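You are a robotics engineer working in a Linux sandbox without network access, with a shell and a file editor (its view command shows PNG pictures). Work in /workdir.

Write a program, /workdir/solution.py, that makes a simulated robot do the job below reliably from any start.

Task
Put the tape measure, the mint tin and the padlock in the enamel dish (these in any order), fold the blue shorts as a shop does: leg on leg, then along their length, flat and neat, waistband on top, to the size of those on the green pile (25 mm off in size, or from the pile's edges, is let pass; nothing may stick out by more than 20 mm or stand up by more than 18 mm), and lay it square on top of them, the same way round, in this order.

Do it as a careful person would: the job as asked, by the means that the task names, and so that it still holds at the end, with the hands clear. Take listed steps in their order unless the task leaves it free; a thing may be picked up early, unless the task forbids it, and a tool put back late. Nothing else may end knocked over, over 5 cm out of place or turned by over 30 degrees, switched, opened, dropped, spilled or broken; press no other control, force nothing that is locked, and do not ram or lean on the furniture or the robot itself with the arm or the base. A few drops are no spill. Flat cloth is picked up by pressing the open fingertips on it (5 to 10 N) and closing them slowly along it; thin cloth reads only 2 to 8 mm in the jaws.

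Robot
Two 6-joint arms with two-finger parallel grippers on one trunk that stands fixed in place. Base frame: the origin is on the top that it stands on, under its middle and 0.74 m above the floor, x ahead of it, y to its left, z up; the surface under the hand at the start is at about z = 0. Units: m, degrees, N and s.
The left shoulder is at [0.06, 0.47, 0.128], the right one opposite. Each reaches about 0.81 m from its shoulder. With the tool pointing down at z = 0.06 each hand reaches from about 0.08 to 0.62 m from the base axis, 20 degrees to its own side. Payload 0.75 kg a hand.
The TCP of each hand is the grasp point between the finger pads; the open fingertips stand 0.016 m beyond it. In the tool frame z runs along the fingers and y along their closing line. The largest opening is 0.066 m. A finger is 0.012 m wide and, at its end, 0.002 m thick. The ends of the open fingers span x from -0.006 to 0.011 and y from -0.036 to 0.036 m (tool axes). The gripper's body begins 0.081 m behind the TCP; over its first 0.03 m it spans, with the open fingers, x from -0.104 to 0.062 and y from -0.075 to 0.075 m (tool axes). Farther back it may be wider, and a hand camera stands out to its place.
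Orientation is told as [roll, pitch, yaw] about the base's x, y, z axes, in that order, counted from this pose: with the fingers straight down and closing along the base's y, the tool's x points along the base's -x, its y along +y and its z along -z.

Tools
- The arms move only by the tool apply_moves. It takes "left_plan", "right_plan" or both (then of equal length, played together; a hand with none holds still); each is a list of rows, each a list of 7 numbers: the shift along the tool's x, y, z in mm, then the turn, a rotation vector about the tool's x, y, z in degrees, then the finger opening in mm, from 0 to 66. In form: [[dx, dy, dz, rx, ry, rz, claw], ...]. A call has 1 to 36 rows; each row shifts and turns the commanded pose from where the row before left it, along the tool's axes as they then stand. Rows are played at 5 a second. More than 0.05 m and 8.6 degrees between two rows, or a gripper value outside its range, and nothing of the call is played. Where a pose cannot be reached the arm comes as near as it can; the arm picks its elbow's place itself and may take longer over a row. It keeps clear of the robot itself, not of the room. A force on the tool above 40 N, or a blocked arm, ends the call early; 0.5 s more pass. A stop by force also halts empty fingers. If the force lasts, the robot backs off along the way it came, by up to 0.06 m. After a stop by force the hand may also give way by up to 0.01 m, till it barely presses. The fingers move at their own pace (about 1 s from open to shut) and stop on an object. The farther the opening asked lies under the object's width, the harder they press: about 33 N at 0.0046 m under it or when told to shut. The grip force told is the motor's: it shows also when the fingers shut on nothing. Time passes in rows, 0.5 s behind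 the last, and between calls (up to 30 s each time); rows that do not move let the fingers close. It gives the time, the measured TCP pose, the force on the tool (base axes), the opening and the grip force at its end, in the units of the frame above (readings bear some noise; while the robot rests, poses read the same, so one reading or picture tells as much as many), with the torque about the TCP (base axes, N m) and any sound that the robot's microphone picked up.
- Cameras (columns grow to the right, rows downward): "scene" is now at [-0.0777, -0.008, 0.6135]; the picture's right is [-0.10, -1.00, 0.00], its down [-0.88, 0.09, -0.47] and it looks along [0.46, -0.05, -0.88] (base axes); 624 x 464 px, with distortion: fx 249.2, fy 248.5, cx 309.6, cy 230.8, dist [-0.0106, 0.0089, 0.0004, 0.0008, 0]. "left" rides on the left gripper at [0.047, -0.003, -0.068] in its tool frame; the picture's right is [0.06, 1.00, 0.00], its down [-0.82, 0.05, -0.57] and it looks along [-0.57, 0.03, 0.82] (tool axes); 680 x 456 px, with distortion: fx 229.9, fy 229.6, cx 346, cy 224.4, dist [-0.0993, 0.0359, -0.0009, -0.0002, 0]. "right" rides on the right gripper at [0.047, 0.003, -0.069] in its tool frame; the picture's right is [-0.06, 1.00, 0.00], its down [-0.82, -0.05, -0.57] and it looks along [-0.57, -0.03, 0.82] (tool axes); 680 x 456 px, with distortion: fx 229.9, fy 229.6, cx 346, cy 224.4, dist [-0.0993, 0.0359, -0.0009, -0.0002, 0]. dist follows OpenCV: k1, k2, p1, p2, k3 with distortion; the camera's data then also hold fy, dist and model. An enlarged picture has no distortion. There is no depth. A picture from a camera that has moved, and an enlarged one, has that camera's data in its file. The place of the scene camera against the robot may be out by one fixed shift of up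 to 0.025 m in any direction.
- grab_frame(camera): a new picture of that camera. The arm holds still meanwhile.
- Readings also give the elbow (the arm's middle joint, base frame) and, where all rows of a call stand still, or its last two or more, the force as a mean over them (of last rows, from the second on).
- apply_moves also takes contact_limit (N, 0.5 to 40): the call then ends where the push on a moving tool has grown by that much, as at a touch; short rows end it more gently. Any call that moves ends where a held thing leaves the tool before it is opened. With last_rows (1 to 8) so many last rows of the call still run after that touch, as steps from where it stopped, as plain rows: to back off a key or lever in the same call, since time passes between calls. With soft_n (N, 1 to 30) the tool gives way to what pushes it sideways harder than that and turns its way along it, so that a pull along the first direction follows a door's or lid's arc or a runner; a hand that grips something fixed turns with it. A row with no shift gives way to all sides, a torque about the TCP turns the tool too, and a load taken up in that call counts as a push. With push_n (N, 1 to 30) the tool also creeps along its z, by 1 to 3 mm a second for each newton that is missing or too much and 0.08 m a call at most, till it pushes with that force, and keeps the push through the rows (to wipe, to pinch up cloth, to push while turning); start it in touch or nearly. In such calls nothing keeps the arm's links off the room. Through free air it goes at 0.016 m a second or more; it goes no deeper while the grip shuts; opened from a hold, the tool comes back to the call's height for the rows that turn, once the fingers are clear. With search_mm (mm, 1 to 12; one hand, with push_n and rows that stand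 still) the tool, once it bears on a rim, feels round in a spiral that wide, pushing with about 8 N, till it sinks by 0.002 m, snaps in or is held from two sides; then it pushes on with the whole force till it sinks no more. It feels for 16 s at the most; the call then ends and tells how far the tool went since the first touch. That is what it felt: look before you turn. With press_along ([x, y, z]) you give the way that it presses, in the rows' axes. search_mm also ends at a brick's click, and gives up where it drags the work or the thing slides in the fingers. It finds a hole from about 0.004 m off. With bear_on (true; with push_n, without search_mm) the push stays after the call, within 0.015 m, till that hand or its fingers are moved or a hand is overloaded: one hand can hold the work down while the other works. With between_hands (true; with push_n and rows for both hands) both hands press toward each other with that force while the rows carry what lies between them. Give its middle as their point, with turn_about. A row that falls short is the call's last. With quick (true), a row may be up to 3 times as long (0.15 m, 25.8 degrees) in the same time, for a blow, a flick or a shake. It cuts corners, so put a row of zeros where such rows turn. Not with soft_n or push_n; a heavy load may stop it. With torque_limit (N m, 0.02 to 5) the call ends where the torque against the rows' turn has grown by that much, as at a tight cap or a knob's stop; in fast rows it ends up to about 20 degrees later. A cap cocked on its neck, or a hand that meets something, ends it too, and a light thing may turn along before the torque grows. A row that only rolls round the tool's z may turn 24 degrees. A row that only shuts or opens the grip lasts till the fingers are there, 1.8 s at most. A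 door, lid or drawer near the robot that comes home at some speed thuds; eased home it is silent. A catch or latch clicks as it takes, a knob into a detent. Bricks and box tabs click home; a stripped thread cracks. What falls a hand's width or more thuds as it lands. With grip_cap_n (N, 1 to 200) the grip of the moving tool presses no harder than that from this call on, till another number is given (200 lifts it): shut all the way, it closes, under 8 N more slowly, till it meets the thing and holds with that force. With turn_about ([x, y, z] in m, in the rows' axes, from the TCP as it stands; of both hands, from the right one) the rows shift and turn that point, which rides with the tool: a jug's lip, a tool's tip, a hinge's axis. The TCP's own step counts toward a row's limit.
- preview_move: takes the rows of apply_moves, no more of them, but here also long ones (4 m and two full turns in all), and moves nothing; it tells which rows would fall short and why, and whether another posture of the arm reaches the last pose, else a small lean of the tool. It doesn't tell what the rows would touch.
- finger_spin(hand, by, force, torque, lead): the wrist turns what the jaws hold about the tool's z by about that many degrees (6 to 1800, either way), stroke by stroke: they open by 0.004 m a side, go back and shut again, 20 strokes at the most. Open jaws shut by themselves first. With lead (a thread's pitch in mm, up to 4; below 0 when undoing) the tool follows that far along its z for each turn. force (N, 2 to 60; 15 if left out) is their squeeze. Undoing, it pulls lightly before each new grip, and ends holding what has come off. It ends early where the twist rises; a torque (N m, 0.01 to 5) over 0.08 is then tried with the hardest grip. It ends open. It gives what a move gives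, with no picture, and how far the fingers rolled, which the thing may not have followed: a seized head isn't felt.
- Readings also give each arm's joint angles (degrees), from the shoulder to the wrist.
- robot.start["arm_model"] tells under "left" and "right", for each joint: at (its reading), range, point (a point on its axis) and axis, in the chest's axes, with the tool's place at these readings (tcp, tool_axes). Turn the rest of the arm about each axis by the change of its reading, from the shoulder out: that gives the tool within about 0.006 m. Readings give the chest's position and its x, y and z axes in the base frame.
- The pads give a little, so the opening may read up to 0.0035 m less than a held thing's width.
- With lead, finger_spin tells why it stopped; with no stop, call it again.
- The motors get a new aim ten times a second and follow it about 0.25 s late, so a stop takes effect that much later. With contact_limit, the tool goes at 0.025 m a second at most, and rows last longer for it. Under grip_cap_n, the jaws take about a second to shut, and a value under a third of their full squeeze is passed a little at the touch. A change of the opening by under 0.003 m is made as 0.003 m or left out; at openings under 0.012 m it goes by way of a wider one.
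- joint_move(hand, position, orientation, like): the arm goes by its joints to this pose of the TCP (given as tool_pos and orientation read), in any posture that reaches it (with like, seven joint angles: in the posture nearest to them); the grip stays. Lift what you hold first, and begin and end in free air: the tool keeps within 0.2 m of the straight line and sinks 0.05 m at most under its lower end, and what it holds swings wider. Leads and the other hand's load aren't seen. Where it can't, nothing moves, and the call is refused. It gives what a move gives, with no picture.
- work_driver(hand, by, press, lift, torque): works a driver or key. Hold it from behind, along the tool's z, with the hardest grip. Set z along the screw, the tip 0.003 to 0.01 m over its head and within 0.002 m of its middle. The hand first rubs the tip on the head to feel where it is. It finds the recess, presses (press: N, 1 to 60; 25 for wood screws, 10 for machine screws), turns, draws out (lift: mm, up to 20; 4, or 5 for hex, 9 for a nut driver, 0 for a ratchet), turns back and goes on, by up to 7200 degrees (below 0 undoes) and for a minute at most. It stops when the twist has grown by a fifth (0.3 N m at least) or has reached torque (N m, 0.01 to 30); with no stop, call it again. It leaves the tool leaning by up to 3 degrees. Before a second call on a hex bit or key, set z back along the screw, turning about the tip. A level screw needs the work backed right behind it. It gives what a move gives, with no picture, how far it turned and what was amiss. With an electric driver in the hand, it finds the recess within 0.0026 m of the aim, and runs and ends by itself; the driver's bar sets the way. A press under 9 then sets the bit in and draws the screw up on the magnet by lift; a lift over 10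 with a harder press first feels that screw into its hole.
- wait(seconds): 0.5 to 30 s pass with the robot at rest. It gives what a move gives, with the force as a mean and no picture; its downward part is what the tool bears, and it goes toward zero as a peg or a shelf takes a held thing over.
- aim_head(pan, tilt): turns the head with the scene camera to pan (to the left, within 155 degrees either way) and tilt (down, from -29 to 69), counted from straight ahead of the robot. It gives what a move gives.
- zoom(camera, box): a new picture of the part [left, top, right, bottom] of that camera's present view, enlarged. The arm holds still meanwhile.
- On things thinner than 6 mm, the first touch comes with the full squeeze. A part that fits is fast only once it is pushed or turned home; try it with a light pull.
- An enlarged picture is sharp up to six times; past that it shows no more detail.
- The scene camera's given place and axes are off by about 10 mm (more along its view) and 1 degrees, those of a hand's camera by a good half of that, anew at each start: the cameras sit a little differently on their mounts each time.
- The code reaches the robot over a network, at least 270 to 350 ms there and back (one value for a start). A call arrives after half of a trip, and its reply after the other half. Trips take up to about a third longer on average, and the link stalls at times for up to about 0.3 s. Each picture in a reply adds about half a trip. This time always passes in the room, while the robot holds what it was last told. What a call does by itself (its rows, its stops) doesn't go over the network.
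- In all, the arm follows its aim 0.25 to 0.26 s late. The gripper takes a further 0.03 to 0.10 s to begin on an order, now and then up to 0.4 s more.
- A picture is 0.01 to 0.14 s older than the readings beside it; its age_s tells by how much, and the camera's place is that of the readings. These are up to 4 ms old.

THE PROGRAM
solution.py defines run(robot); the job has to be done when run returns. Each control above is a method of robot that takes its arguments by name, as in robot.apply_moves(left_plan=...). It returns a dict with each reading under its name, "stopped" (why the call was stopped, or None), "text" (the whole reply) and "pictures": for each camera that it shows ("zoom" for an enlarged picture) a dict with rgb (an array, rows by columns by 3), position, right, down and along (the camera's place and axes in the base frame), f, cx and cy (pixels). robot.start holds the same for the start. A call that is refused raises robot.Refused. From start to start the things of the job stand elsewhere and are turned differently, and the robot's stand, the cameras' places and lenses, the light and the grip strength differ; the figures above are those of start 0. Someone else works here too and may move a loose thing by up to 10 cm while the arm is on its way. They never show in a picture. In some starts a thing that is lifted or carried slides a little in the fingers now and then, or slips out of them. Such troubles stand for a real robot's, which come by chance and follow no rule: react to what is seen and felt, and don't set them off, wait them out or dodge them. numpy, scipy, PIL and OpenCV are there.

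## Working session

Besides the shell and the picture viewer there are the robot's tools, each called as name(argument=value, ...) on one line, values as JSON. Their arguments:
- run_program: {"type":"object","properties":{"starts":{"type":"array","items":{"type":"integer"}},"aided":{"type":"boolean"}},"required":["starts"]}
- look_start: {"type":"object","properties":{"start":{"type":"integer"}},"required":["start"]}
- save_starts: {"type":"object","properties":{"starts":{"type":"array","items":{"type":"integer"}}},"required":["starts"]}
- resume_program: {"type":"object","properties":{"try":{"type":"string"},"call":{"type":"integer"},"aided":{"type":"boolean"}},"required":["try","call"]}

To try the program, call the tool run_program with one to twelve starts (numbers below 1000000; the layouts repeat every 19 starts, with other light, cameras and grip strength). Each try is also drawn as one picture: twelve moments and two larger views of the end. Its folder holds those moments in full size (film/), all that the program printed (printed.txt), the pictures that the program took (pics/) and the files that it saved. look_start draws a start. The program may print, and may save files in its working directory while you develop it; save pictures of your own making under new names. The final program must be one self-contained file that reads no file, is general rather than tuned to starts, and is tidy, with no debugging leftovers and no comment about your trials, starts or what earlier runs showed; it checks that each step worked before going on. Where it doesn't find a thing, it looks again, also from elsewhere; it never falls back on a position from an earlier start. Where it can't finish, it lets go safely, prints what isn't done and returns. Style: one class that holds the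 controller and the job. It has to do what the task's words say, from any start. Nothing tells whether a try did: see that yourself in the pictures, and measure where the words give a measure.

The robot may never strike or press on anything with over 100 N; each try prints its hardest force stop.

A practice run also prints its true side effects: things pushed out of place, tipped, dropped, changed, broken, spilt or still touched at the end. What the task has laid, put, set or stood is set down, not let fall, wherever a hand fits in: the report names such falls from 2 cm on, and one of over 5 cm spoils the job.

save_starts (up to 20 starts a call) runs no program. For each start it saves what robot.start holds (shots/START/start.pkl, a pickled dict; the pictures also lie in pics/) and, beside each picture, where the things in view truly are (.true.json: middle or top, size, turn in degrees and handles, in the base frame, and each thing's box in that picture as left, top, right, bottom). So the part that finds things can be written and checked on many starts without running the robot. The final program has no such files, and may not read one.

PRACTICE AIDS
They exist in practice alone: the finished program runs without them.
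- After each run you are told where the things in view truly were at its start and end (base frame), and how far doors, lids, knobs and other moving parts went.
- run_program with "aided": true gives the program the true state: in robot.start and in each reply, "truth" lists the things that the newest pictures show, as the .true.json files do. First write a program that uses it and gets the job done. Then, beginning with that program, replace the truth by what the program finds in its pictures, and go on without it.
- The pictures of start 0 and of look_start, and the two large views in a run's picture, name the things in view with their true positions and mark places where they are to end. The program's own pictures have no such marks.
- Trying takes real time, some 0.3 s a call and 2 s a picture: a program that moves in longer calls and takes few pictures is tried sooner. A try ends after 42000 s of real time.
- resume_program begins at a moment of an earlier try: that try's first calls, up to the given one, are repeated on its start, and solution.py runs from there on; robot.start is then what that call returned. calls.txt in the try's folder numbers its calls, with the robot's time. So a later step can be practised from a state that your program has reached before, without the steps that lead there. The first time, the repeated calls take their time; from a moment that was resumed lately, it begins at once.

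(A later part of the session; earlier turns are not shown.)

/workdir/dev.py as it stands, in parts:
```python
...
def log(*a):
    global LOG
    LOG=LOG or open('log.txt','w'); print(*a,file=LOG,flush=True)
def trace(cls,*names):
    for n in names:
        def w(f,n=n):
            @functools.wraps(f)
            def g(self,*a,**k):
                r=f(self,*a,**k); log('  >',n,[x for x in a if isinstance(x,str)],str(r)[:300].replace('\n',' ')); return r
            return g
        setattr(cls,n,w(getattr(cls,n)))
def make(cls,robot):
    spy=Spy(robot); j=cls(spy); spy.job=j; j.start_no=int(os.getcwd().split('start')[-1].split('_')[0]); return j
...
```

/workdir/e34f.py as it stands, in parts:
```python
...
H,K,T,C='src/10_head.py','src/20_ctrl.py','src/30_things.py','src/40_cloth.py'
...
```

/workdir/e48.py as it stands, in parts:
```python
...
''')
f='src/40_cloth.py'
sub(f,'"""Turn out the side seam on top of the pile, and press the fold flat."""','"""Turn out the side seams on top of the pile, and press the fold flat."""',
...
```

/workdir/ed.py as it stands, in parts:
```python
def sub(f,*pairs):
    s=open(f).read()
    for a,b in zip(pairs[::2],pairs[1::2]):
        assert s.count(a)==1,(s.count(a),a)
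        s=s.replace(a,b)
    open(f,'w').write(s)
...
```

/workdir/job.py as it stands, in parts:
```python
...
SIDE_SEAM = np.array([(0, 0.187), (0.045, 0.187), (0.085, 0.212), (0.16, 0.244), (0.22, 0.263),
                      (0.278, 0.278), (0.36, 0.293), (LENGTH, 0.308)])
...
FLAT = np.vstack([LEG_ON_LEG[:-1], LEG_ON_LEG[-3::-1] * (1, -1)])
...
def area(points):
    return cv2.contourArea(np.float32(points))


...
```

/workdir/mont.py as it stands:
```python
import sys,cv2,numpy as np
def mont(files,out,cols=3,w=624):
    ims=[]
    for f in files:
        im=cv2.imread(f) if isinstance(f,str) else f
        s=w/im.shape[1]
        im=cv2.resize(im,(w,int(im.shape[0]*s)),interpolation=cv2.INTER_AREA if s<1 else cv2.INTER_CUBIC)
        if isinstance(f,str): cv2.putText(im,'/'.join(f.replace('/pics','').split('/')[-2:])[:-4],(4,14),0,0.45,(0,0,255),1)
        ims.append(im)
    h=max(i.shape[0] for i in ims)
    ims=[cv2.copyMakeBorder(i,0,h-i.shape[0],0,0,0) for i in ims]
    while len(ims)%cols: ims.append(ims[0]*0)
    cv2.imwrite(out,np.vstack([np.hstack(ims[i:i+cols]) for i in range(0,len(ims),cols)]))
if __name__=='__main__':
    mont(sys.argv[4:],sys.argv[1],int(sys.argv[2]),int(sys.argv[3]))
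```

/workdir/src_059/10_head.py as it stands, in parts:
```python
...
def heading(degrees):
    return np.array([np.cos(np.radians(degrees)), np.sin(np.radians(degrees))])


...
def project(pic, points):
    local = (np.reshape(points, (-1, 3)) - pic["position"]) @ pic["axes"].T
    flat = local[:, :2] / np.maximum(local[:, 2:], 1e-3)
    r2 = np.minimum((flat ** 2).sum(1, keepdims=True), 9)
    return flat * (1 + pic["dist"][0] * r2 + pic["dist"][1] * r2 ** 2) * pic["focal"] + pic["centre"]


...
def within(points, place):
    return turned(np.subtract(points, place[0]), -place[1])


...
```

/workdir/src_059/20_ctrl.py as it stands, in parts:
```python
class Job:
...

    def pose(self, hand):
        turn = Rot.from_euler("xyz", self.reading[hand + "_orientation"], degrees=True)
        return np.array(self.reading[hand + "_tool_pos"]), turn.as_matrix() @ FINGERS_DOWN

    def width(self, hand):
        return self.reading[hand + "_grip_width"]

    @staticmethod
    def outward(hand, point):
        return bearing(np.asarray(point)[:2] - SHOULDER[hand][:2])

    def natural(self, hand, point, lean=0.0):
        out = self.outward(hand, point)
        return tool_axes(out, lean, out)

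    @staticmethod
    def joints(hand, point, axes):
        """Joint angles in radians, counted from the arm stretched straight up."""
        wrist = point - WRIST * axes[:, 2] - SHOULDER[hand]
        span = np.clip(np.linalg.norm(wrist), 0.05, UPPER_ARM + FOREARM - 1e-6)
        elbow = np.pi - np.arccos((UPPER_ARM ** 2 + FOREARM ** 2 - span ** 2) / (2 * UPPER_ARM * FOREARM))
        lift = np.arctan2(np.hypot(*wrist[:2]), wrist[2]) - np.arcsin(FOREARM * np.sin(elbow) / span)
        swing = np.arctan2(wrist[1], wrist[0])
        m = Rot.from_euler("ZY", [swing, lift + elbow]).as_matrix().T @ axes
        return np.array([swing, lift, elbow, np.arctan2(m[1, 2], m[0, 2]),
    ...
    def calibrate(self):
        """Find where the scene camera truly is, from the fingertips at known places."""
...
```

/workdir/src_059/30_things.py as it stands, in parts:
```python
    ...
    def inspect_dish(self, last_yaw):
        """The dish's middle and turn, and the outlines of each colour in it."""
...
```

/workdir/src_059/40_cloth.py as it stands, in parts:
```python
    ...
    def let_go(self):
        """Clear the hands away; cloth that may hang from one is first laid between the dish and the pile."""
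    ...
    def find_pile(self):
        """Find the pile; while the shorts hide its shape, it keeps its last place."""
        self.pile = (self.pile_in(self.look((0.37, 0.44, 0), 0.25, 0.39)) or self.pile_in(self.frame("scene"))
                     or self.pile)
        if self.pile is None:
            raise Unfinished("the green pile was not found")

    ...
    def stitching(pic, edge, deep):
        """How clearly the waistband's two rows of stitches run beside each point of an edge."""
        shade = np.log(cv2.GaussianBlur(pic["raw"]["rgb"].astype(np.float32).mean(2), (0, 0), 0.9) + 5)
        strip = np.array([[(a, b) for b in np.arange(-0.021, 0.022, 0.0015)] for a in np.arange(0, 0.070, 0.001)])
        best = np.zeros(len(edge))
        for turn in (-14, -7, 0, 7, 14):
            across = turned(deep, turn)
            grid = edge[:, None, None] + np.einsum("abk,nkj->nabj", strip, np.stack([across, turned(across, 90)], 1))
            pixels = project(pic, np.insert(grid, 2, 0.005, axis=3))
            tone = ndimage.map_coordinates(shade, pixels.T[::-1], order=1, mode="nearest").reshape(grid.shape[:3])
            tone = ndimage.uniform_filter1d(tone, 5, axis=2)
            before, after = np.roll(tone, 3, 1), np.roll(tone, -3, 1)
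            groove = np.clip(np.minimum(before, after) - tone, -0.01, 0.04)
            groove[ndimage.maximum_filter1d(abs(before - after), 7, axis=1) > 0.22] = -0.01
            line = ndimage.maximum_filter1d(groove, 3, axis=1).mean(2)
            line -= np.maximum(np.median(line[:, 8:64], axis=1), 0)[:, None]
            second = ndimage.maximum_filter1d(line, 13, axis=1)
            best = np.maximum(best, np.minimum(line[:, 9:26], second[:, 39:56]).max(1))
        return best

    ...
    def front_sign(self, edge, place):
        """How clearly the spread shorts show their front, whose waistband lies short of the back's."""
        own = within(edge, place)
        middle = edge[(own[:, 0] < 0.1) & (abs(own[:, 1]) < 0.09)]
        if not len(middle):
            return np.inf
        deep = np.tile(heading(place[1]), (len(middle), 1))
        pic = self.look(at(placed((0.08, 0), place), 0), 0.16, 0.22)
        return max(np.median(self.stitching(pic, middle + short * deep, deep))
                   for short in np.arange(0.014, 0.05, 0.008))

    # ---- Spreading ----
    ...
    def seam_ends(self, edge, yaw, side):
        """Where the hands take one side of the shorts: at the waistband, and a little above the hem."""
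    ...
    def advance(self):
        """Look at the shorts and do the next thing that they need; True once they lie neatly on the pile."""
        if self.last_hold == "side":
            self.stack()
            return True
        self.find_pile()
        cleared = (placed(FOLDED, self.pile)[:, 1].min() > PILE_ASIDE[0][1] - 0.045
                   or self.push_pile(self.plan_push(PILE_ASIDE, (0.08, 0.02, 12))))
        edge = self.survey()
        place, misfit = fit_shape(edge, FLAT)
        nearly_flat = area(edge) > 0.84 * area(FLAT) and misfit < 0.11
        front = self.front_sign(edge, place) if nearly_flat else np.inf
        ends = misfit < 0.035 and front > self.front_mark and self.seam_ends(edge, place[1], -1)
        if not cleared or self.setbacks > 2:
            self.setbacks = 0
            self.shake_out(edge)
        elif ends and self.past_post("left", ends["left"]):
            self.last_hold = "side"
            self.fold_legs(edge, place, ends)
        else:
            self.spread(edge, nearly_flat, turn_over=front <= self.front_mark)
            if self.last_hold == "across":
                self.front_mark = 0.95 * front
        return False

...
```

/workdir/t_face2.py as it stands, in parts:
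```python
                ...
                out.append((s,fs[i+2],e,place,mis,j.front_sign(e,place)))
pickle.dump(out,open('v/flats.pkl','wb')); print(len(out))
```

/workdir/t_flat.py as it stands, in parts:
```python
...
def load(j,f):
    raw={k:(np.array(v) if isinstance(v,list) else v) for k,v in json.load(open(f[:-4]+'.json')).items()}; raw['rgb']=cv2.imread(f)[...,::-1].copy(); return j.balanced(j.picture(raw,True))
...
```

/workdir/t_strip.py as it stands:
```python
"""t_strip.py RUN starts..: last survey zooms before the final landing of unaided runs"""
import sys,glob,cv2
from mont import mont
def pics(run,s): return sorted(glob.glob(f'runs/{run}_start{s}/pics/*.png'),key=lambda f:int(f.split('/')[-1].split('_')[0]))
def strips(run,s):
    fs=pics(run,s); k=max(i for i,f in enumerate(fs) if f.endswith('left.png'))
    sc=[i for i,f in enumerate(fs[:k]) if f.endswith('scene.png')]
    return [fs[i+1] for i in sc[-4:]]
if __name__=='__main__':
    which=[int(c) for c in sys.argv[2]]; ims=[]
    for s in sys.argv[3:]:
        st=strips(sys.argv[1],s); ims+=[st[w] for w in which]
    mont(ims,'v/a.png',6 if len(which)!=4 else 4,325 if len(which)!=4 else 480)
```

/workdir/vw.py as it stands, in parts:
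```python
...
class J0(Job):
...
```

```bash
cd /workdir; export OMP_NUM_THREADS=1; cat > t_face3.py <<'E'
import pickle
from t_flat import *
D=pickle.load(open('v/flats.pkl','rb')); j=J0(np.zeros(6)); ims=[]; R=[]
def shadow(pic,edge,place):
    own=within(edge,place); middle=edge[(own[:,0]<.1)&(abs(own[:,1])<.12)]
    grid=middle[:,None]+np.outer(np.arange(.005,.15,.001),heading(place[1]))
    px=project(pic,np.insert(grid,2,.005,axis=2))
    shade=np.log(cv2.GaussianBlur(pic["raw"]["rgb"].astype(np.float32).mean(2),(0,0),1.5)+5)
    tone=ndimage.map_coordinates(shade,px.T[::-1],order=1,mode='nearest').reshape(grid.shape[:2])
    return np.median(np.median(tone,1)-tone.min(1))
for s,f,e,place,mis,front in D:
    pic=load(j,f); own=within(e,place)
    gaps=[1000*np.max((own-c)@heading(w)) for c,w in (((0,.187),135),((0,-.187),-135))]
    R.append((shadow(pic,e,place),front,s,f,mis,gaps))
R.sort(key=lambda r:min(r[0],r[1]*20))
for sh,front,s,f,mis,gaps in R[:30]:
    im=cv2.imread(f); im=cv2.resize(im,(325,230)); cv2.putText(im,f'{s}/{f.split("/")[-1][:3]} sh{sh:.2f} f{1000*front:.0f} m{1000*mis:.0f}',(2,18),0,.6,(0,0,255),2); ims.append(im)
mont(ims,'v/a.png',6,325)
print('rest: shadow',np.round(sorted(r[0] for r in R[30:]),2)); print('corner gaps of mis<35:',sorted(round(min(r[5])) for r in R if r[4]<.035))
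E
python3 t_face3.py
```

```text
rest: shadow [0.49 0.5  0.5  0.5  0.5  0.52 0.53 0.55 0.56 0.57 0.57 0.59 0.6  0.61 0.61 0.61 0.62 0.63 0.64 0.65 0.65 0.67 0.67 0.67 0.69 0.71 0.71 0.79 0.82 0.87 0.9  1.04 1.21 1.26 1.41]
corner gaps of mis<35: [-44, -30, -25, -19, -18, -18, -16, -16, -14, -12, -12, -12, -11, -11, -10, -9, -8, -8, -8, -7, -6, -6, -6, -6, -4, -4, -3, -3, -2, -2, -2, -2, -2, -1, -1, -1, -1, -1, 0, 0, 0, 0, 0, 0, 1, 1, 2, 2, 3, 3, 4, 4, 5, 5, 5, 6, 9, 10]
```

View /workdir/v/a.png

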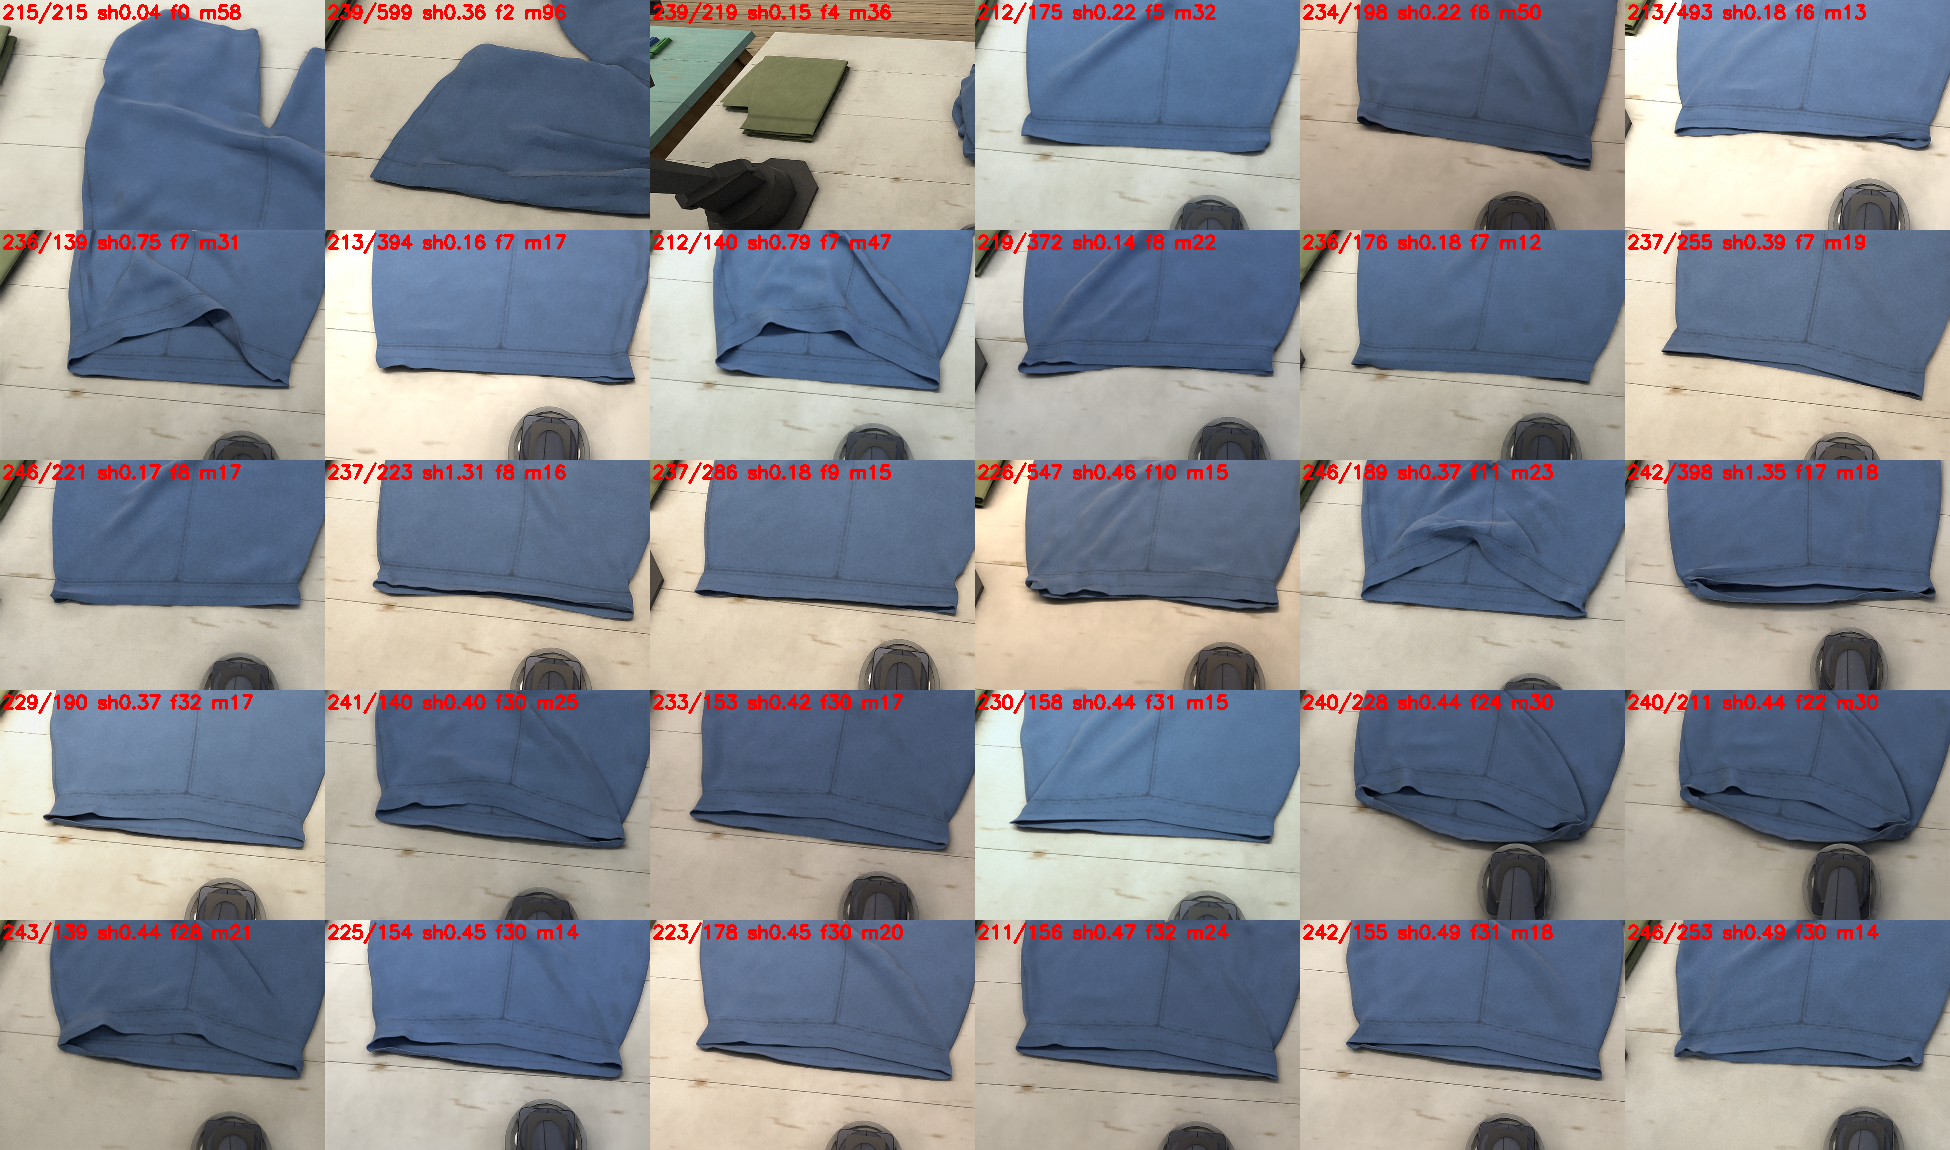

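```bash
cd /workdir; export OMP_NUM_THREADS=1; cat > t_face4.py <<'E'
import pickle
from t_flat import *
D=pickle.load(open('v/flats.pkl','rb')); j=J0(np.zeros(6))
def shadow(pic,edge,place,lo,hi,half):
    own=within(edge,place); middle=edge[(own[:,0]<.1)&(abs(own[:,1])<half)]
    grid=middle[:,None]+np.outer(np.arange(lo,hi,.001),heading(place[1]))
    px=project(pic,np.insert(grid,2,.005,axis=2))
    shade=np.log(cv2.GaussianBlur(pic["raw"]["rgb"].astype(np.float32).mean(2),(0,0),1.5)+5)
    tone=ndimage.map_coordinates(shade,px.T[::-1],order=1,mode='nearest').reshape(grid.shape[:2])
    return np.median(np.median(tone,1)-tone.min(1)),np.median(np.ptp(tone,axis=1))
for s,f,e,place,mis,front in D:
    if front<.02: print(s,f[-12:-9],f'front {1000*front:.0f} mis {1000*mis:.0f}',[np.round(shadow(load(j,f),e,place,*a),2).tolist() for a in ((.055,.15,.09),(.05,.16,.09))])
E
python3 t_face4.py; python3 - <<'E'
import json,glob,numpy as np
from job import *
for f in sorted(glob.glob('shots/*/pics/*scene*.true.json'))[:19:4]:
    T=json.load(open(f)); T=T if isinstance(T,list) else T.get('things',T)
    for t in T:
        if 'green' in t['name']: print(f[6:9],{k:v for k,v in t.items() if k not in('name','box')})
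E
python3 t_poly.py 041 044 | cut -c1-150
```

```text
212 140 front 7 mis 47 [[0.9700000286102295, 1.0800000429153442], [0.9800000190734863, 1.1299999952316284]]
212 175 front 5 mis 32 [[0.03999999910593033, 0.07999999821186066], [0.05999999865889549, 0.10999999940395355]]
213 394 front 7 mis 17 [[0.05000000074505806, 0.09000000357627869], [0.05000000074505806, 0.10000000149011612]]
213 493 front 6 mis 13 [[0.03999999910593033, 0.07999999821186066], [0.05000000074505806, 0.09000000357627869]]
215 215 front 0 mis 58 [[0.05000000074505806, 0.07999999821186066], [0.05999999865889549, 0.09000000357627869]]
219 372 front 8 mis 22 [[0.05000000074505806, 0.11999999731779099], [0.05999999865889549, 0.15000000596046448]]
226 547 front 10 mis 15 [[0.10000000149011612, 0.15000000596046448], [0.10999999940395355, 0.17000000178813934]]
234 198 front 6 mis 50 [[0.07000000029802322, 0.15000000596046448], [0.09000000357627869, 0.18000000715255737]]
236 139 front 7 mis 31 [[0.8500000238418579, 0.9599999785423279], [0.8899999856948853, 0.9599999785423279]]
236 176 front 7 mis 12 [[0.09000000357627869, 0.14000000059604645], [0.10000000149011612, 0.15000000596046448]]
237 223 front 8 mis 16 [[0.029999999329447746, 0.09000000357627869], [0.03999999910593033, 0.10000000149011612]]
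237 255 front 7 mis 19 [[0.03999999910593033, 0.09000000357627869], [0.03999999910593033, 0.10000000149011612]]
237 286 front 9 mis 15 [[0.03999999910593033, 0.09000000357627869], [0.03999999910593033, 0.10000000149011612]]
239 219 front 4 mis 36 [[0.05000000074505806, 0.09000000357627869], [0.05000000074505806, 0.09000000357627869]]
239 599 front 2 mis 96 [[0.38999998569488525, 0.47999998927116394], [0.38999998569488525, 0.47999998927116394]]
242 398 front 17 mis 18 [[0.15000000596046448, 0.18000000715255737], [0.18000000715255737, 0.2199999988079071]]
246 189 front 11 mis 23 [[0.30000001192092896, 0.5600000023841858], [0.36000001430511475, 0.6499999761581421]]
246 221 front 8 mis 17 [[0.03999999910593033, 0.09000000357627869], [0.05000000074505806, 0.10000000149011612]]
0/p {'centre': [0.416, 0.495, 0.024], 'size': [0.317, 0.278, 0.016], 'yaw': 107.0, 'tilt': 0, 'foot_top_z': [0.016, 0.032]}
0/p {'centre': [0.422, 0.498, 0.008], 'size': [0.317, 0.278, 0.016], 'yaw': 105.0, 'tilt': 0, 'foot_top_z': [-0.003, 0.018]}
12/ {'centre': [0.34, 0.474, 0.024], 'size': [0.317, 0.278, 0.016], 'yaw': 110.0, 'tilt': 0, 'foot_top_z': [0.016, 0.032]}
12/ {'centre': [0.348, 0.475, 0.008], 'size': [0.317, 0.278, 0.016], 'yaw': 107.0, 'tilt': 0, 'foot_top_z': [-0.003, 0.018]}
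2/p {'centre': [0.366, 0.449, 0.024], 'size': [0.317, 0.278, 0.016], 'yaw': 101.0, 'tilt': 0, 'foot_top_z': [0.016, 0.032]}
2/p {'centre': [0.369, 0.456, 0.008], 'size': [0.317, 0.278, 0.016], 'yaw': 99.0, 'tilt': 0, 'foot_top_z': [-0.003, 0.018]}
6/p {'centre': [0.372, 0.485, 0.024], 'size': [0.317, 0.278, 0.016], 'yaw': 97.0, 'tilt': 0, 'foot_top_z': [0.016, 0.032]}
6/p {'centre': [0.377, 0.495, 0.008], 'size': [0.317, 0.278, 0.016], 'yaw': 94.0, 'tilt': 0, 'foot_top_z': [-0.003, 0.018]}
188 h +24@60,233 T+24 near -6/-2 hem 62/62 | f +24@60,236 T+24 near -7/-4 hem 62/62 | f +24@60,236 T+24 near -7/-4 hem 62/62
190 h +16@304,275 T+16 near +5/+9 hem 93/108 | f +6@293,267 T+16 near +5/+10 hem 92/107 | f +7@-7,18 T+17 near +7/+11 hem 91/106
191 h +11@298,33 T+5 near +3/+4 hem 87/90 | f +7@68,218 T+5 near +3/+4 hem 87/90 | f +8@69,219 T+5 near +3/+4 hem 87/90
192 h +20@121,342 T+21 near +5/+12 hem 91/97 | h +15@303,265 T+8 near +5/+8 hem 92/95 | f +13@300,273 T+9 near +6/+9 hem 92/95
193 h +19@65,229 T+10 near -1/-2 hem 70/77 | h +23@61,232 T+15 near -9/-6 hem 66/72 | f +23@61,232 T+15 near -15/-11 hem 66/72
194 h +21@63,235 T+13 near -8/-5 hem 65/74 | f +21@63,232 T+12 near -8/-4 hem 66/75 | f +22@63,240 T+12 near -8/-4 hem 65/75
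195 h +28@316,43 T+9 near -9/-14 hem 74/77 | f +17@305,40 T+9 near -9/-12 hem 75/77 | f +17@305,39 T+9 near -9/-12 hem 75/77
198 h +12@72,227 T+10 near -1/+10 hem 79/86 | f +12@71,228 T+10 near -1/+10 hem 78/85 | f +12@71,228 T+11 near +0/+11 hem 78/84
199 h +29@316,270 T+17 near -8/+4 hem 76/87 | h +25@312,275 T+11 near -13/-1 hem 69/86 | f +18@66,236 T+12 near -12/-1 hem 69/84
200 h +28@315,264 T+12 near +18/+12 hem 101/118 | h +36@324,269 T+15 near +4/+0 hem 108/122 | f +18@306,266 T+15 near +4/+0 hem 108/122
202 h +17@67,228 T+8 near -3/-4 hem 75/84 | f +17@67,229 T+7 near -3/-2 hem 74/83
203 h +21@287,312 T+20 near +12/+9 hem 74/91 | h +22@309,277 T+15 near +9/+3 hem 82/94 | f +18@306,275 T+17 near +9/+6 hem 83/94
204 h +24@60,233 T+15 near +0/-3 hem 68/71 | h +28@57,238 T+18 near -8/-6 hem 62/69 | f +29@56,237 T+18 near -8/-8 hem 60/69
205 h +21@62,231 T+11 near -2/-5 hem 66/79 | f +22@62,232 T+11 near -3/-4 hem 66/79
206 h +21@62,231 T+9 near -3/+6 hem 68/79 | f +20@64,232 T+9 near -3/+5 hem 70/78
208 h +9@33,-9 T+9 near +8/+1 hem 96/117 | h +13@300,261 T+4 near +4/-0 hem 96/113 | f +6@292,261 T+4 near +3/-1 hem 93/113
209 h +17@67,228 T+13 near -1/-3 hem 73/96 | h +16@68,228 T+7 near -4/-5 hem 76/97 | f +16@68,228 T+11 near -5/-5 hem 76/97
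210 h +13@300,272 T+16 near +1/+1 hem 91/105 | f +8@295,28 T+15 near +1/+2 hem 91/103
```

```bash
cd /workdir; export OMP_NUM_THREADS=1; cat ed.py; cat > e49.py <<'E'
from ed import sub
F='src/40_cloth.py'
sub(F,'''    @staticmethod
    def stitching(pic, edge, deep):
        """How clearly the waistband's two rows of stitches run beside each point of an edge."""
        shade = np.log(cv2.GaussianBlur(pic["raw"]["rgb"].astype(np.float32).mean(2), (0, 0), 0.9) + 5)
''','''    @staticmethod
    def tones(pic, grid):
        """The logarithm of the brightness at points of cloth that lies on the table."""
        shade = np.log(cv2.GaussianBlur(pic["raw"]["rgb"].astype(np.float32).mean(2), (0, 0), 0.9) + 5)
        pixels = project(pic, np.insert(grid, 2, 0.005, axis=-1))
        return ndimage.map_coordinates(shade, pixels.T[::-1], order=1, mode="nearest").reshape(grid.shape[:-1])

    def stitching(self, pic, edge, deep):
        """How clearly the waistband's two rows of stitches run beside each point of an edge."""
''')
sub(F,'''            pixels = project(pic, np.insert(grid, 2, 0.005, axis=3))
            tone = ndimage.map_coordinates(shade, pixels.T[::-1], order=1, mode="nearest").reshape(grid.shape[:3])
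            tone = ndimage.uniform_filter1d(tone, 5, axis=2)
''','''            tone = ndimage.uniform_filter1d(self.tones(pic, grid), 5, axis=2)
''')
sub(F,'''        """How clearly the spread shorts show their front, whose waistband lies short of the back's."""
''','''        """How clearly the spread shorts show their front, whose waistband lies short of the back's.

        It is not a number where the waist gapes too widely to tell.
        """
''')
sub(F,'''        if not len(middle):
            return np.inf
''','''        if not len(middle):
            return np.nan
''')
sub(F,'''        return max(np.median(self.stitching(pic, middle + short * deep, deep))
                   for short in np.arange(0.014, 0.05, 0.008))
''','''        sign = max(np.median(self.stitching(pic, middle + short * deep, deep))
                   for short in np.arange(0.014, 0.05, 0.008))
        below_band = self.tones(pic, middle + np.arange(0.055, 0.15, 0.001)[:, None, None] * deep)
        return np.nan if sign <= self.front_mark and np.median(np.ptp(below_band, axis=0)) > 0.38 else sign

    @staticmethod
    def corner_tucked(edge, place):
        """Whether an end of the waistband is missing from the outline of the spread shorts."""
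        own = within(edge, place)
        return any(((own - SIDE_SEAM[0] * (1, side)) @ heading(135 * side)).max() < -0.021 for side in (1, -1))
''')
sub(F,'''        nearly_flat = area(edge) > 0.84 * area(FLAT) and misfit < 0.11
        front = self.front_sign(edge, place) if nearly_flat else np.inf
        ends = misfit < 0.035 and front > self.front_mark and self.seam_ends(edge, place[1], -1)
''','''        flat = misfit < 0.035
        # A hold by the waist would keep a tucked corner as it is.
        nearly_flat = area(edge) > 0.84 * area(FLAT) and not (self.corner_tucked(edge, place) if flat else misfit > 0.11)
        front = self.front_sign(edge, place) if nearly_flat else np.nan
        ends = flat and front > self.front_mark and self.seam_ends(edge, place[1], -1)
''')
E
python3 e49.py; sh build.sh; awk 'length>120{print FILENAME": "FNR}' job.py
cat > t_face5.py <<'E'
import pickle
from t_flat import *
D=pickle.load(open('v/flats.pkl','rb')); j=J0(np.zeros(6)); j.front_mark=.013
for s,f,e,place,mis,front in D:
    pic=load(j,f); j.look=lambda *a:pic; new=j.front_sign(e,place); t=mis<.035 and j.corner_tucked(e,place)
    own=within(e,place); m=e[(own[:,0]<.1)&(abs(own[:,1])<.09)]; deep=np.tile(heading(place[1]),(len(m),1))
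    p=np.median(np.ptp(j.tones(pic,m+np.arange(.055,.15,.001)[:,None,None]*deep),axis=0))
    if front<.02 or t or not abs(new-front)<1e-6: print(s,f[-12:-9],f'mis {1000*mis:.0f} old {1000*front:.0f} new {1000*new:.0f} ptp {p:.2f}','TUCKED' if t else '')
E
python3 t_face5.py; cat lab14.py; cat src/20_ctrl.py | head -60; cat runs/045_start220/calls.txt | sed -n 95,175p | tr '\n' ';'
```

```text
def sub(f,*pairs):
    s=open(f).read()
    for a,b in zip(pairs[::2],pairs[1::2]):
        assert s.count(a)==1,(s.count(a),a)
        s=s.replace(a,b)
    open(f,'w').write(s)
def between(f,a,b,new):
    s=open(f).read(); i=s.index(a); k=s.index(b,i+1) if b else len(s)
    open(f,'w').write(s[:i]+new+s[k:])
job.py: 1398
212 140 mis 47 old 7 new nan ptp 1.25 
212 175 mis 32 old 5 new 5 ptp 0.09 
213 158 mis 29 old 27 new 27 ptp 0.25 TUCKED
213 394 mis 17 old 7 new 7 ptp 0.10 
213 493 mis 13 old 6 new 6 ptp 0.10 
215 215 mis 58 old 0 new 0 ptp 0.09 
219 372 mis 22 old 8 new 8 ptp 0.13 
220 209 mis 25 old 26 new 26 ptp 0.24 TUCKED
226 547 mis 15 old 10 new 10 ptp 0.16 
234 198 mis 50 old 6 new 6 ptp 0.16 
236 139 mis 31 old 7 new nan ptp 1.13 
236 176 mis 12 old 7 new 7 ptp 0.15 
237 223 mis 16 old 8 new 8 ptp 0.11 
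237 255 mis 19 old 7 new 7 ptp 0.10 
237 286 mis 15 old 9 new 9 ptp 0.10 
239 219 mis 36 old 4 new 4 ptp 0.10 
239 599 mis 96 old 2 new nan ptp 0.55 
242 398 mis 18 old 17 new 17 ptp 0.21 TUCKED
246 189 mis 23 old 11 new nan ptp 0.61 
246 221 mis 17 old 8 new 8 ptp 0.11 
import sys; sys.path.insert(0,'/workdir')
from dev import *
class Lab(Job):
    def top(s,tag=''):
        T=s.robot.grab_frame(camera='scene')['truth']; b=[t for t in T if 'blue' in t['name']][0]; G=[t for t in T if 'green' in t['name']]
        if s.pile is None:
            g=max(G,key=lambda t:t['centre'][2]); s.pile=(np.array(g['centre'][:2])-turned((.139,.1585),g['yaw']-90),g['yaw']-90)
        own=(1000*within(np.array(b['own_corners']+[b['neck']])[:,:2],s.pile)).round().astype(int).tolist()
        print(tag,'top',b['top_z'],'mid z',b['centre'][2],own,[round(1000*p[2]) for p in b['own_corners']])
    def press(s,u,v,yaw=0,claw=30,n=8):
        s.dab(at(placed((u,v),s.pile),PILE_TOP+.020),s.pile[1]+yaw,0,(claw,claw),n)
    def up(s,tag): s.move(*s.leaving(['left'])); s.park('left'); s.top(tag)
def go(robot,f):
    j=make(Lab,robot)
    try: j.top('start'); f(j)
    except Exception: print(traceback.format_exc()[-400:])
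def e1(j):
    print('seen',j.stack_height()); j.smooth(); j.top('smooth'); print('seen',j.stack_height())
    for u,v in [(.10,.215),(.15,.235),(.20,.25)]: j.press(u,v,-70,24,15)
    j.up('hip 15N'); print('seen',j.stack_height())
    for v in (.24,.19,.14,.09,.04): j.press(.235,v,0,24,15)
    j.up('loop 15N'); print('seen',j.stack_height())
def view(s,hand,u,v,z,yaw,pitch,win):
    tip=at(placed((u,v),s.pile),z); axes=s.pitched(s.pile[1]+yaw,pitch); p=tip-TIP*axes[:,2]
    s.move(*s.leaving([hand]),{hand:(at(p,.14),axes,66)},{hand:(p,None,None)}); s.settle({hand:tip})
    s.enlarged(hand,s.frame(hand),[at(placed(q,s.pile),h) for q in win for h in(0,.1)])
def e2(j):
    j.smooth(); j.top('smooth')
    view(j,'left',.14,.50,.02,-90,27,[(0,.25),(.3,.25)])
    view(j,'left',.02,.44,.05,-55,20,[(0,.18),(.3,.28)])
    j.park('left')
    view(j,'right',-.06,-.10,.03,50,27,[(0,.25),(.28,0)])
def turn_out(s,u,v,back=.045,wide=66,n=3):
    out=s.pile[1]+100; s.dab(at(placed((u,v),s.pile)-back*heading(out),PILE_TOP+.014),out-90,-5,(0,wide),n)
def e3(j):
    j.smooth(); j.top('smooth')
    turn_out(j,.13,.285); j.up('leg .13')
    turn_out(j,.18,.28); j.up('leg .18')
    turn_out(j,.15,.235); j.up('hip .15')
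    print('seen',j.stack_height(),j.left_overhang())
    view(j,'left',.02,.44,.05,-55,20,[(0,.18),(.3,.28)])
def e4(j):
    j.smooth(); j.top('smooth')
    turn_out(j,.13,.285); turn_out(j,.18,.28); j.up('legs')
    print('seen',j.stack_height(),j.left_overhang())
    view(j,'left',.14,.50,.02,-90,27,[(0,.25),(.3,.25)])
    view(j,'left',.02,.44,.05,-55,20,[(0,.18),(.3,.28)])
    j.park('left')
    view(j,'right',-.06,-.10,.03,50,27,[(0,.25),(.28,0)])
def e5(j):
    j.smooth(); j.top('smooth')
    j.press(.215,.03,0,16,12); j.up('a .215,.03')
    j.press(.245,.035,0,24,12); j.up('b .245,.035')
    j.press(.23,.03,-80,30,25); j.up('c 25N along')
    j.dab(at(placed((.20,.035),j.pile),PILE_TOP+.02),j.pile[1]-90,-5,(0,60),5); j.up('d open to far')
    print('seen',j.stack_height())
def e6(j):
    j.smooth(); j.top('smooth')
    print('seen',j.stack_height(),j.left_overhang())
    view(j,'left',.02,.44,.05,-55,20,[(0,.18),(.3,.28)])
    j.park('left')
    view(j,'right',-.06,-.10,.03,50,27,[(0,.25),(.28,0)])
    j.park('right')
    turn_out(j,.018,.18); j.up('waist corner')
    j.press(.06,.175,0,24,11); j.up('press .06')
    j.overview=j.frame('scene'); print(j.overhang(),j.lies_square())

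class Job:
    """The controller of both arms and the job that it does."""

    def __init__(self, robot):
        self.robot = robot
        self.reading = robot.start
        self.aim = {h: self.pose(h) for h in HANDS}
        self.claw = {h: 1000 * self.width(h) for h in HANDS}
        self.camera_error = np.zeros(6)
        self.overview = None
        self.far_edge = None
        self.dish = None
        self.filling = {}
        self.pile = None
        self.home = None
        self.last_hold = None
        self.laid = []
        self.patience = PATIENCE
        self.setbacks = 0
        self.front_mark = 0.013
        self.allowance = 0.0
        self.chance = np.random.default_rng(0)

    # ---- Arms ----

    def pose(self, hand):
        turn = Rot.from_euler("xyz", self.reading[hand + "_orientation"], degrees=True)
        return np.array(self.reading[hand + "_tool_pos"]), turn.as_matrix() @ FINGERS_DOWN

    def width(self, hand):
        return self.reading[hand + "_grip_width"]

    @staticmethod
    def outward(hand, point):
        return bearing(np.asarray(point)[:2] - SHOULDER[hand][:2])

    def natural(self, hand, point, lean=0.0):
        out = self.outward(hand, point)
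        return tool_axes(out, lean, out)

    @staticmethod
    def joints(hand, point, axes):
        """Joint angles in radians, counted from the arm stretched straight up."""
        wrist = point - WRIST * axes[:, 2] - SHOULDER[hand]
        span = np.clip(np.linalg.norm(wrist), 0.05, UPPER_ARM + FOREARM - 1e-6)
        elbow = np.pi - np.arccos((UPPER_ARM ** 2 + FOREARM ** 2 - span ** 2) / (2 * UPPER_ARM * FOREARM))
        lift = np.arctan2(np.hypot(*wrist[:2]), wrist[2]) - np.arcsin(FOREARM * np.sin(elbow) / span)
        swing = np.arctan2(wrist[1], wrist[0])
        m = Rot.from_euler("ZY", [swing, lift + elbow]).as_matrix().T @ axes
        return np.array([swing, lift, elbow, np.arctan2(m[1, 2], m[0, 2]),
                         np.arccos(np.clip(m[2, 2], -1, 1)), np.arctan2(m[2, 1], -m[2, 0])])

    @staticmethod
    def slack(hand, point, axes):
        """How much farther the arm could stretch in this pose."""
        return UPPER_ARM + FOREARM - 0.010 - np.linalg.norm(point - WRIST * axes[:, 2] - SHOULDER[hand])

    @staticmethod
    def pitched(yaw, pitch, roll=0.0):
95 161.0 s zoom;96 161.5 s grab_frame;97 162.0 s zoom;98 162.5 s zoom;99 163.3 s zoom;100 168.2 s apply_moves;101 171.2 s apply_moves;102 174.6 s apply_moves;103 177.1 s apply_moves;104 177.4 s grab_frame;105 183.2 s apply_moves;106 185.2 s apply_moves;107 188.7 s joint_move;108 191.5 s joint_move;109 191.8 s zoom;110 192.2 s grab_frame;111 192.7 s zoom;112 197.1 s apply_moves;113 203.4 s apply_moves;114 207.0 s apply_moves;115 209.5 s apply_moves;116 213.0 s apply_moves;117 215.8 s apply_moves;118 216.1 s grab_frame;119 222.3 s apply_moves;120 224.3 s apply_moves;121 227.7 s joint_move;122 230.4 s joint_move;123 230.7 s zoom;124 231.2 s grab_frame;125 231.7 s zoom;126 232.2 s zoom;127 232.9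 s zoom;128 233.6 s zoom;129 234.3 s zoom;130 238.6 s apply_moves;131 241.8 s apply_moves;132 245.2 s apply_moves;133 247.7 s apply_moves;134 247.9 s grab_frame;135 253.8 s apply_moves;136 255.8 s apply_moves;137 259.3 s joint_move;138 262.1 s joint_move;139 262.4 s zoom;140 262.9 s grab_frame;141 263.4 s zoom;142 267.8 s apply_moves;143 274.1 s apply_moves;144 277.5 s apply_moves;145 279.9 s apply_moves;146 283.5 s apply_moves;147 283.8 s grab_frame;148 289.6 s apply_moves;149 291.6 s apply_moves;150 294.9 s joint_move;151 297.6 s joint_move;152 297.9 s zoom;153 298.4 s grab_frame;154 298.9 s zoom;155 299.4 s zoom;156 300.1 s zoom;157 300.7 s zoom;158 301.4 s zoom;159 305.6 s apply_moves;160 311.9 s apply_moves;161 315.3 s apply_moves;162 317.7 s apply_moves;163 321.1 s apply_moves;164 321.4 s grab_frame;165 326.2 s apply_moves;166 329.7 s apply_moves;167 331.7 s apply_moves;168 332.9 s apply_moves;169 335.1 s apply_moves;170 337.3 s apply_moves;171 338.7 s apply_moves;172 340.1 s apply_moves;173 343.7 s joint_move;174 346.6 s joint_move;175 346.9 s zoom;
```

```bash
cd /workdir; export OMP_NUM_THREADS=1; python3 - <<'E'
from ed import sub
sub('src/40_cloth.py','''        flat = misfit < 0.035
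        # A hold by the waist would keep a tucked corner as it is.
        nearly_flat = area(edge) > 0.84 * area(FLAT) and not (self.corner_tucked(edge, place) if flat else misfit > 0.11)
''','''        flat = misfit < 0.035
        # A hold by the waist would keep a tucked corner as it is.
        tucked = flat and self.corner_tucked(edge, place)
        nearly_flat = area(edge) > 0.84 * area(FLAT) and misfit < 0.11 and not tucked
''')
E
sh build.sh; awk 'length>120{print FILENAME": "FNR}' job.py; cp runs/059_start242/solution.py solution_059.py
grep -n "def fill_dish" -A28 src/30_things.py; grep -n "def calibrate" -A12 src/20_ctrl.py; grep -n "far_edge" src/[23]*.py; sed -n 128,160p runs/045_start213/calls.txt | tr '\n' ';'; ls runs/045_start213/pics | grep png | sed -n 55,85p | tr '\n' ' '; cat dev.py | head -70
```

```text
160:    def fill_dish(self):
161-        """Move each thing, again if need be, until it shows in the dish."""
162-        dish, inside = self.inspect_dish(0)
163-        for name in SLOTS:
164-            colour, size, _ = LOOKS[name]
165-            enough = sum(map(area, inside[colour])) + 0.6 * size[0] * size[1]
166-            for _ in range(6):
167-                slipped = self.carry_to_dish(name, *self.locate(name, dish), dish)
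168-                self.park("right")
169-                if slipped:
170-                    dish, inside = self.inspect_dish(dish[1])
171-                    for shape in inside[colour]:
172-                        self.sweep_in(shape, dish)
173-                dish, inside = self.inspect_dish(dish[1])
174-                if sum(map(area, inside[colour])) > enough:
175-                    break
176-            else:
177-                raise Unfinished(f"the {name} could not be put in the dish")
178-        self.dish, self.filling = dish, inside
179-
180-    def check_dish(self):
181-        inside = self.inspect_dish(self.dish[1])[1]
182-        if any(sum(map(area, inside[colour])) < 0.75 * sum(map(area, full)) for colour, full in self.filling.items()):
183-            raise Unfinished("one of the things has left the dish")
184-
201:    def calibrate(self):
202-        """Find where the scene camera truly is, from the fingertips at known places."""
203-        self.reading = self.robot.aim_head(pan=5, tilt=52)
204-        self.overview = self.frame("scene")
205-        spots = [(0.45, 0.16, 0.125, 0), (0.50, 0.42, 0.09, 0), (0.33, 0.36, 0.11, 0), (0.12, 0.17, 0.125, 38),
206-                 (0.40, 0.25, 0.15, 0), (0.42, 0.48, 0.12, 0), (0.14, 0.24, 0.14, 30)]
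207-        sightings = []
208-
209-        def misses(error):
210-            self.camera_error = error
211-            seen = [on_plane(self.picture(raw), pixel, p[2])[0] - p[:2] for raw, p, pixel in sightings]
212-            return np.r_[np.ravel(seen) / 0.003, error / 0.015]
213-
src/20_ctrl.py:12:        self.far_edge = None
src/20_ctrl.py:227:        self.far_edge = self.find_far_edge()
src/20_ctrl.py:229:    def find_far_edge(self):
src/30_things.py:47:            if (0 < middle[0] < self.far_edge and abs(middle[1]) < 0.6 and misfit < 0.2 * size[0]
128 245.7 s joint_move;129 246.1 s zoom;130 246.7 s grab_frame;131 247.3 s zoom;132 247.9 s zoom;133 252.7 s apply_moves;134 255.3 s apply_moves;135 259.1 s apply_moves;136 261.6 s apply_moves;137 264.1 s apply_moves;138 264.5 s grab_frame;139 270.6 s apply_moves;140 272.8 s apply_moves;141 276.1 s joint_move;142 278.8 s joint_move;143 279.3 s zoom;144 279.9 s grab_frame;145 280.5 s zoom;146 281.1 s zoom;147 282.0 s zoom;148 282.7 s zoom;149 283.6 s zoom;150 284.2 s zoom;151 288.4 s apply_moves;152 290.9 s apply_moves;153 294.4 s apply_moves;154 296.9 s apply_moves;155 297.2 s grab_frame;156 302.2 s apply_moves;157 305.7 s apply_moves;158 307.8 s apply_moves;159 309.1 s apply_moves;160 311.3 s apply_moves;155_zoom.png 156_scene.png 157_zoom.png 158_zoom.png 165_scene.png 171_zoom.png 172_scene.png 173_zoom.png 174_zoom.png 175_zoom.png 176_zoom.png 177_zoom.png 178_zoom.png 184_scene.png 196_zoom.png 197_scene.png 198_zoom.png 199_zoom.png 204_scene.png 205_zoom.png 214_scene.png 215_zoom.png 216_zoom.png 221_zoom.png 227_zoom.png 228_scene.png 229_zoom.png 239_zoom.png 261_zoom.png 265_scene.png 266_zoom.png """dev wrapper: logs calls, truth and method results"""
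import sys, time, pickle, numpy as np, functools, traceback, os
np.set_printoptions(precision=4,suppress=True,linewidth=220,legacy='1.25')
from job import *
class Spy:
    def __init__(s,robot):
        s._r=robot; s.Refused=robot.Refused; s.start=robot.start; s.t0=time.time(); s.n=0; s.truth={}; s.f=open('calls.pkl','wb'); s.job=None; s.t=0
        s._truth(s.start)
    def _truth(s,r):
        for t in r.get('truth',[]):
            if t['name']!='folded green shorts' or t['centre'][2]>.016: s.truth[t['name']]=t
    def __getattr__(s,name):
        def call(**kw):
            r=getattr(s._r,name)(**kw); s.n+=1; s._truth(r); s.t=r.get('time',s.t)
            pics=sorted(p for p in os.listdir('pics') if p.endswith('png')) if r['pictures'] else []
            pickle.dump(dict(n=s.n,name=name,kw=kw,reply={k:v for k,v in r.items() if k!='pictures'},aim=dict(s.job.aim),state={k:v for k,v in vars(s.job).items() if k not in("robot","reading","overview")},pic=pics[-1] if pics else None,cam=s.job.camera_error),s.f); s.f.flush()
            who=(['lab']+[f.name for f in traceback.extract_stack() if f.filename.endswith(('job.py','solution.py')) and f.name not in('move','play','step','look','frame','enlarged')])[-1]
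            if name=='apply_moves':
                for h in HANDS:
                    if h+'_plan' in kw:
                        p=np.array(r[h+'_tool_pos'])
                        log(f"#{s.n} {r['time']:.1f}|{time.time()-s.t0:.0f} {who} {h[0]} p={np.round(p,3)} e={np.round((p-s.job.aim[h][0])*1000)} F={r[h+'_contact_force']} w={r[h+'_grip_width']*1000:.1f}",r['stopped'] or '')
            elif pics:
                t=s.truth.get('blue shorts'); s.pic=pics[-1]
                log(f"#{s.n} {who} {pics[-1]}",(t['own_corners'],t['neck'],t['lies_open'],t['top_z']) if t and t['top_z']!=.089 else '')
            return r
        return call
LOG=None
def log(*a):
    global LOG
    LOG=LOG or open('log.txt','w'); print(*a,file=LOG,flush=True)
def trace(cls,*names):
    for n in names:
        def w(f,n=n):
            @functools.wraps(f)
            def g(self,*a,**k):
                r=f(self,*a,**k); log('  >',n,[x for x in a if isinstance(x,str)],str(r)[:300].replace('\n',' ')); return r
            return g
        setattr(cls,n,w(getattr(cls,n)))
def make(cls,robot):
    spy=Spy(robot); j=cls(spy); spy.job=j; j.start_no=int(os.getcwd().split('start')[-1].split('_')[0]); return j
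def calls(d):
    out=[]
    with open(d+'/calls.pkl','rb') as f:
        while True:
            try: out.append(pickle.load(f))
            except EOFError: return out
def resume(cls,robot,d,n):
    j=make(cls,robot); j.robot.n=n; c=[c for c in calls('/workdir/runs/'+d) if c['n']==n][0]
    vars(j).update(c['state'])
    if c['name']=='joint_move': h=c['kw']['hand']; j.aim[h]=j.rest_pose(h)
    j.overview=j.frame('scene'); return j
```

```bash
cd /workdir; sed -n 173,192p runs/045_start220/calls.txt | tr '\n' ';'; ls runs/045_start220/pics | grep png | awk -F_ '$1>195&&$1<235' | tr '\n' ' '; cat > lab15.py <<'E'
import sys; sys.path.insert(0,'/workdir')
from dev import *
class Stop(Exception): pass
class Lab(Job):
    def fold_legs(s,*a): raise Stop
def go(robot):
    trace(Lab,'front_sign','choose_hold','hang')
    j=make(Lab,robot)
    try:
        j.calibrate(); j.dish=j.inspect_dish(0)[0]; j.find_pile(); j.last_hold='waist'; j.patience=3
        for k in range(5):
            try: j.advance(); print(k,j.last_hold,j.robot.t)
            except Setback as e: print(k,'setback',e); j.let_go()
    except Stop: print('flat and accepted',j.robot.t,j.robot.truth['blue shorts']['own_corners'])
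    except Exception: print(traceback.format_exc()[-600:])
E
cat > solution.py <<'E'
import sys; sys.path.insert(0,'/workdir')
from lab15 import go
def run(robot): go(robot)
E
python3 -c "import solution"
```

```text
173 343.7 s joint_move;174 346.6 s joint_move;175 346.9 s zoom;176 347.4 s grab_frame;177 347.9 s zoom;178 348.3 s zoom;179 353.7 s apply_moves;180 355.5 s apply_moves;181 357.1 s apply_moves;182 361.8 s apply_moves;183 362.1 s grab_frame;184 362.6 s zoom;185 367.6 s apply_moves;186 368.8 s apply_moves;187 374.6 s apply_moves;188 376.2 s apply_moves;189 377.6 s apply_moves;190 381.1 s joint_move;191 383.7 s joint_move;192 384.0 s grab_frame;206_zoom.png 207_scene.png 208_zoom.png 209_zoom.png 214_scene.png 215_zoom.png 224_scene.png 225_zoom.png 226_zoom.png 231_zoom.png 
```

resume_program(try="045_start220", call=174, aided=true)

```text
start 220: the program ran to its end; ended at 552 s after 104 calls; force stops 0; side effects: line pairs was pushed out of place; picture: runs/060_start220/film.png
truly, at the start (base frame, m): tape measure middle [0.53, -0.176, 0.01], turned -29.0 degrees; pocket dish top [0.31, -0.36, 0.004], turned 90.0 degrees; mint tin middle [0.398, -0.163, 0.009], turned 122.0 degrees; padlock middle [0.507, -0.384, 0.008], turned 34.0 degrees; blue shorts middle [0.385, 0.028, 0.029], its own corners (two of the hem, then the upper outer ends) [[0.414, -0.062, 0.008], [0.484, 0.031, 0.001], [0.333, 0.085, 0.002], [0.359, -0.067, 0.005]], the middle of its top edge [0.274, -0.003, 0.002], 20% lying open; enamel dish middle [0.31, -0.36, 0.013], turned 90.0 degrees
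truly, at the end (base frame, m): tape measure middle [0.283, -0.338, 0.014], turned 0.0 degrees; pocket dish top [0.311, -0.36, 0.004], turned 90.0 degrees; mint tin middle [0.35, -0.355, 0.013], turned 91.0 degrees; padlock middle [0.283, -0.385, 0.012], turned 93.0 degrees; blue shorts middle [0.357, -0.011, 0.03], its own corners (two of the hem, then the upper outer ends) [[0.391, 0.0, 0.001], [0.491, -0.034, 0.034], [0.32, 0.029, 0.035], [0.339, 0.049, 0.016]], the middle of its top edge [0.424, 0.013, 0.023], 22% lying open; folded green shorts middle [0.36, 0.591, 0.024], turned 91.0 degrees; folded green shorts middle [0.366, 0.6, 0.008], turned 89.0 degrees; enamel dish middle [0.311, -0.36, 0.013], turned 90.0 degrees
0 legs 407.2
1 waist 452.8
2 legs 484.5
3 waist 526.2
4 any 552.2
```

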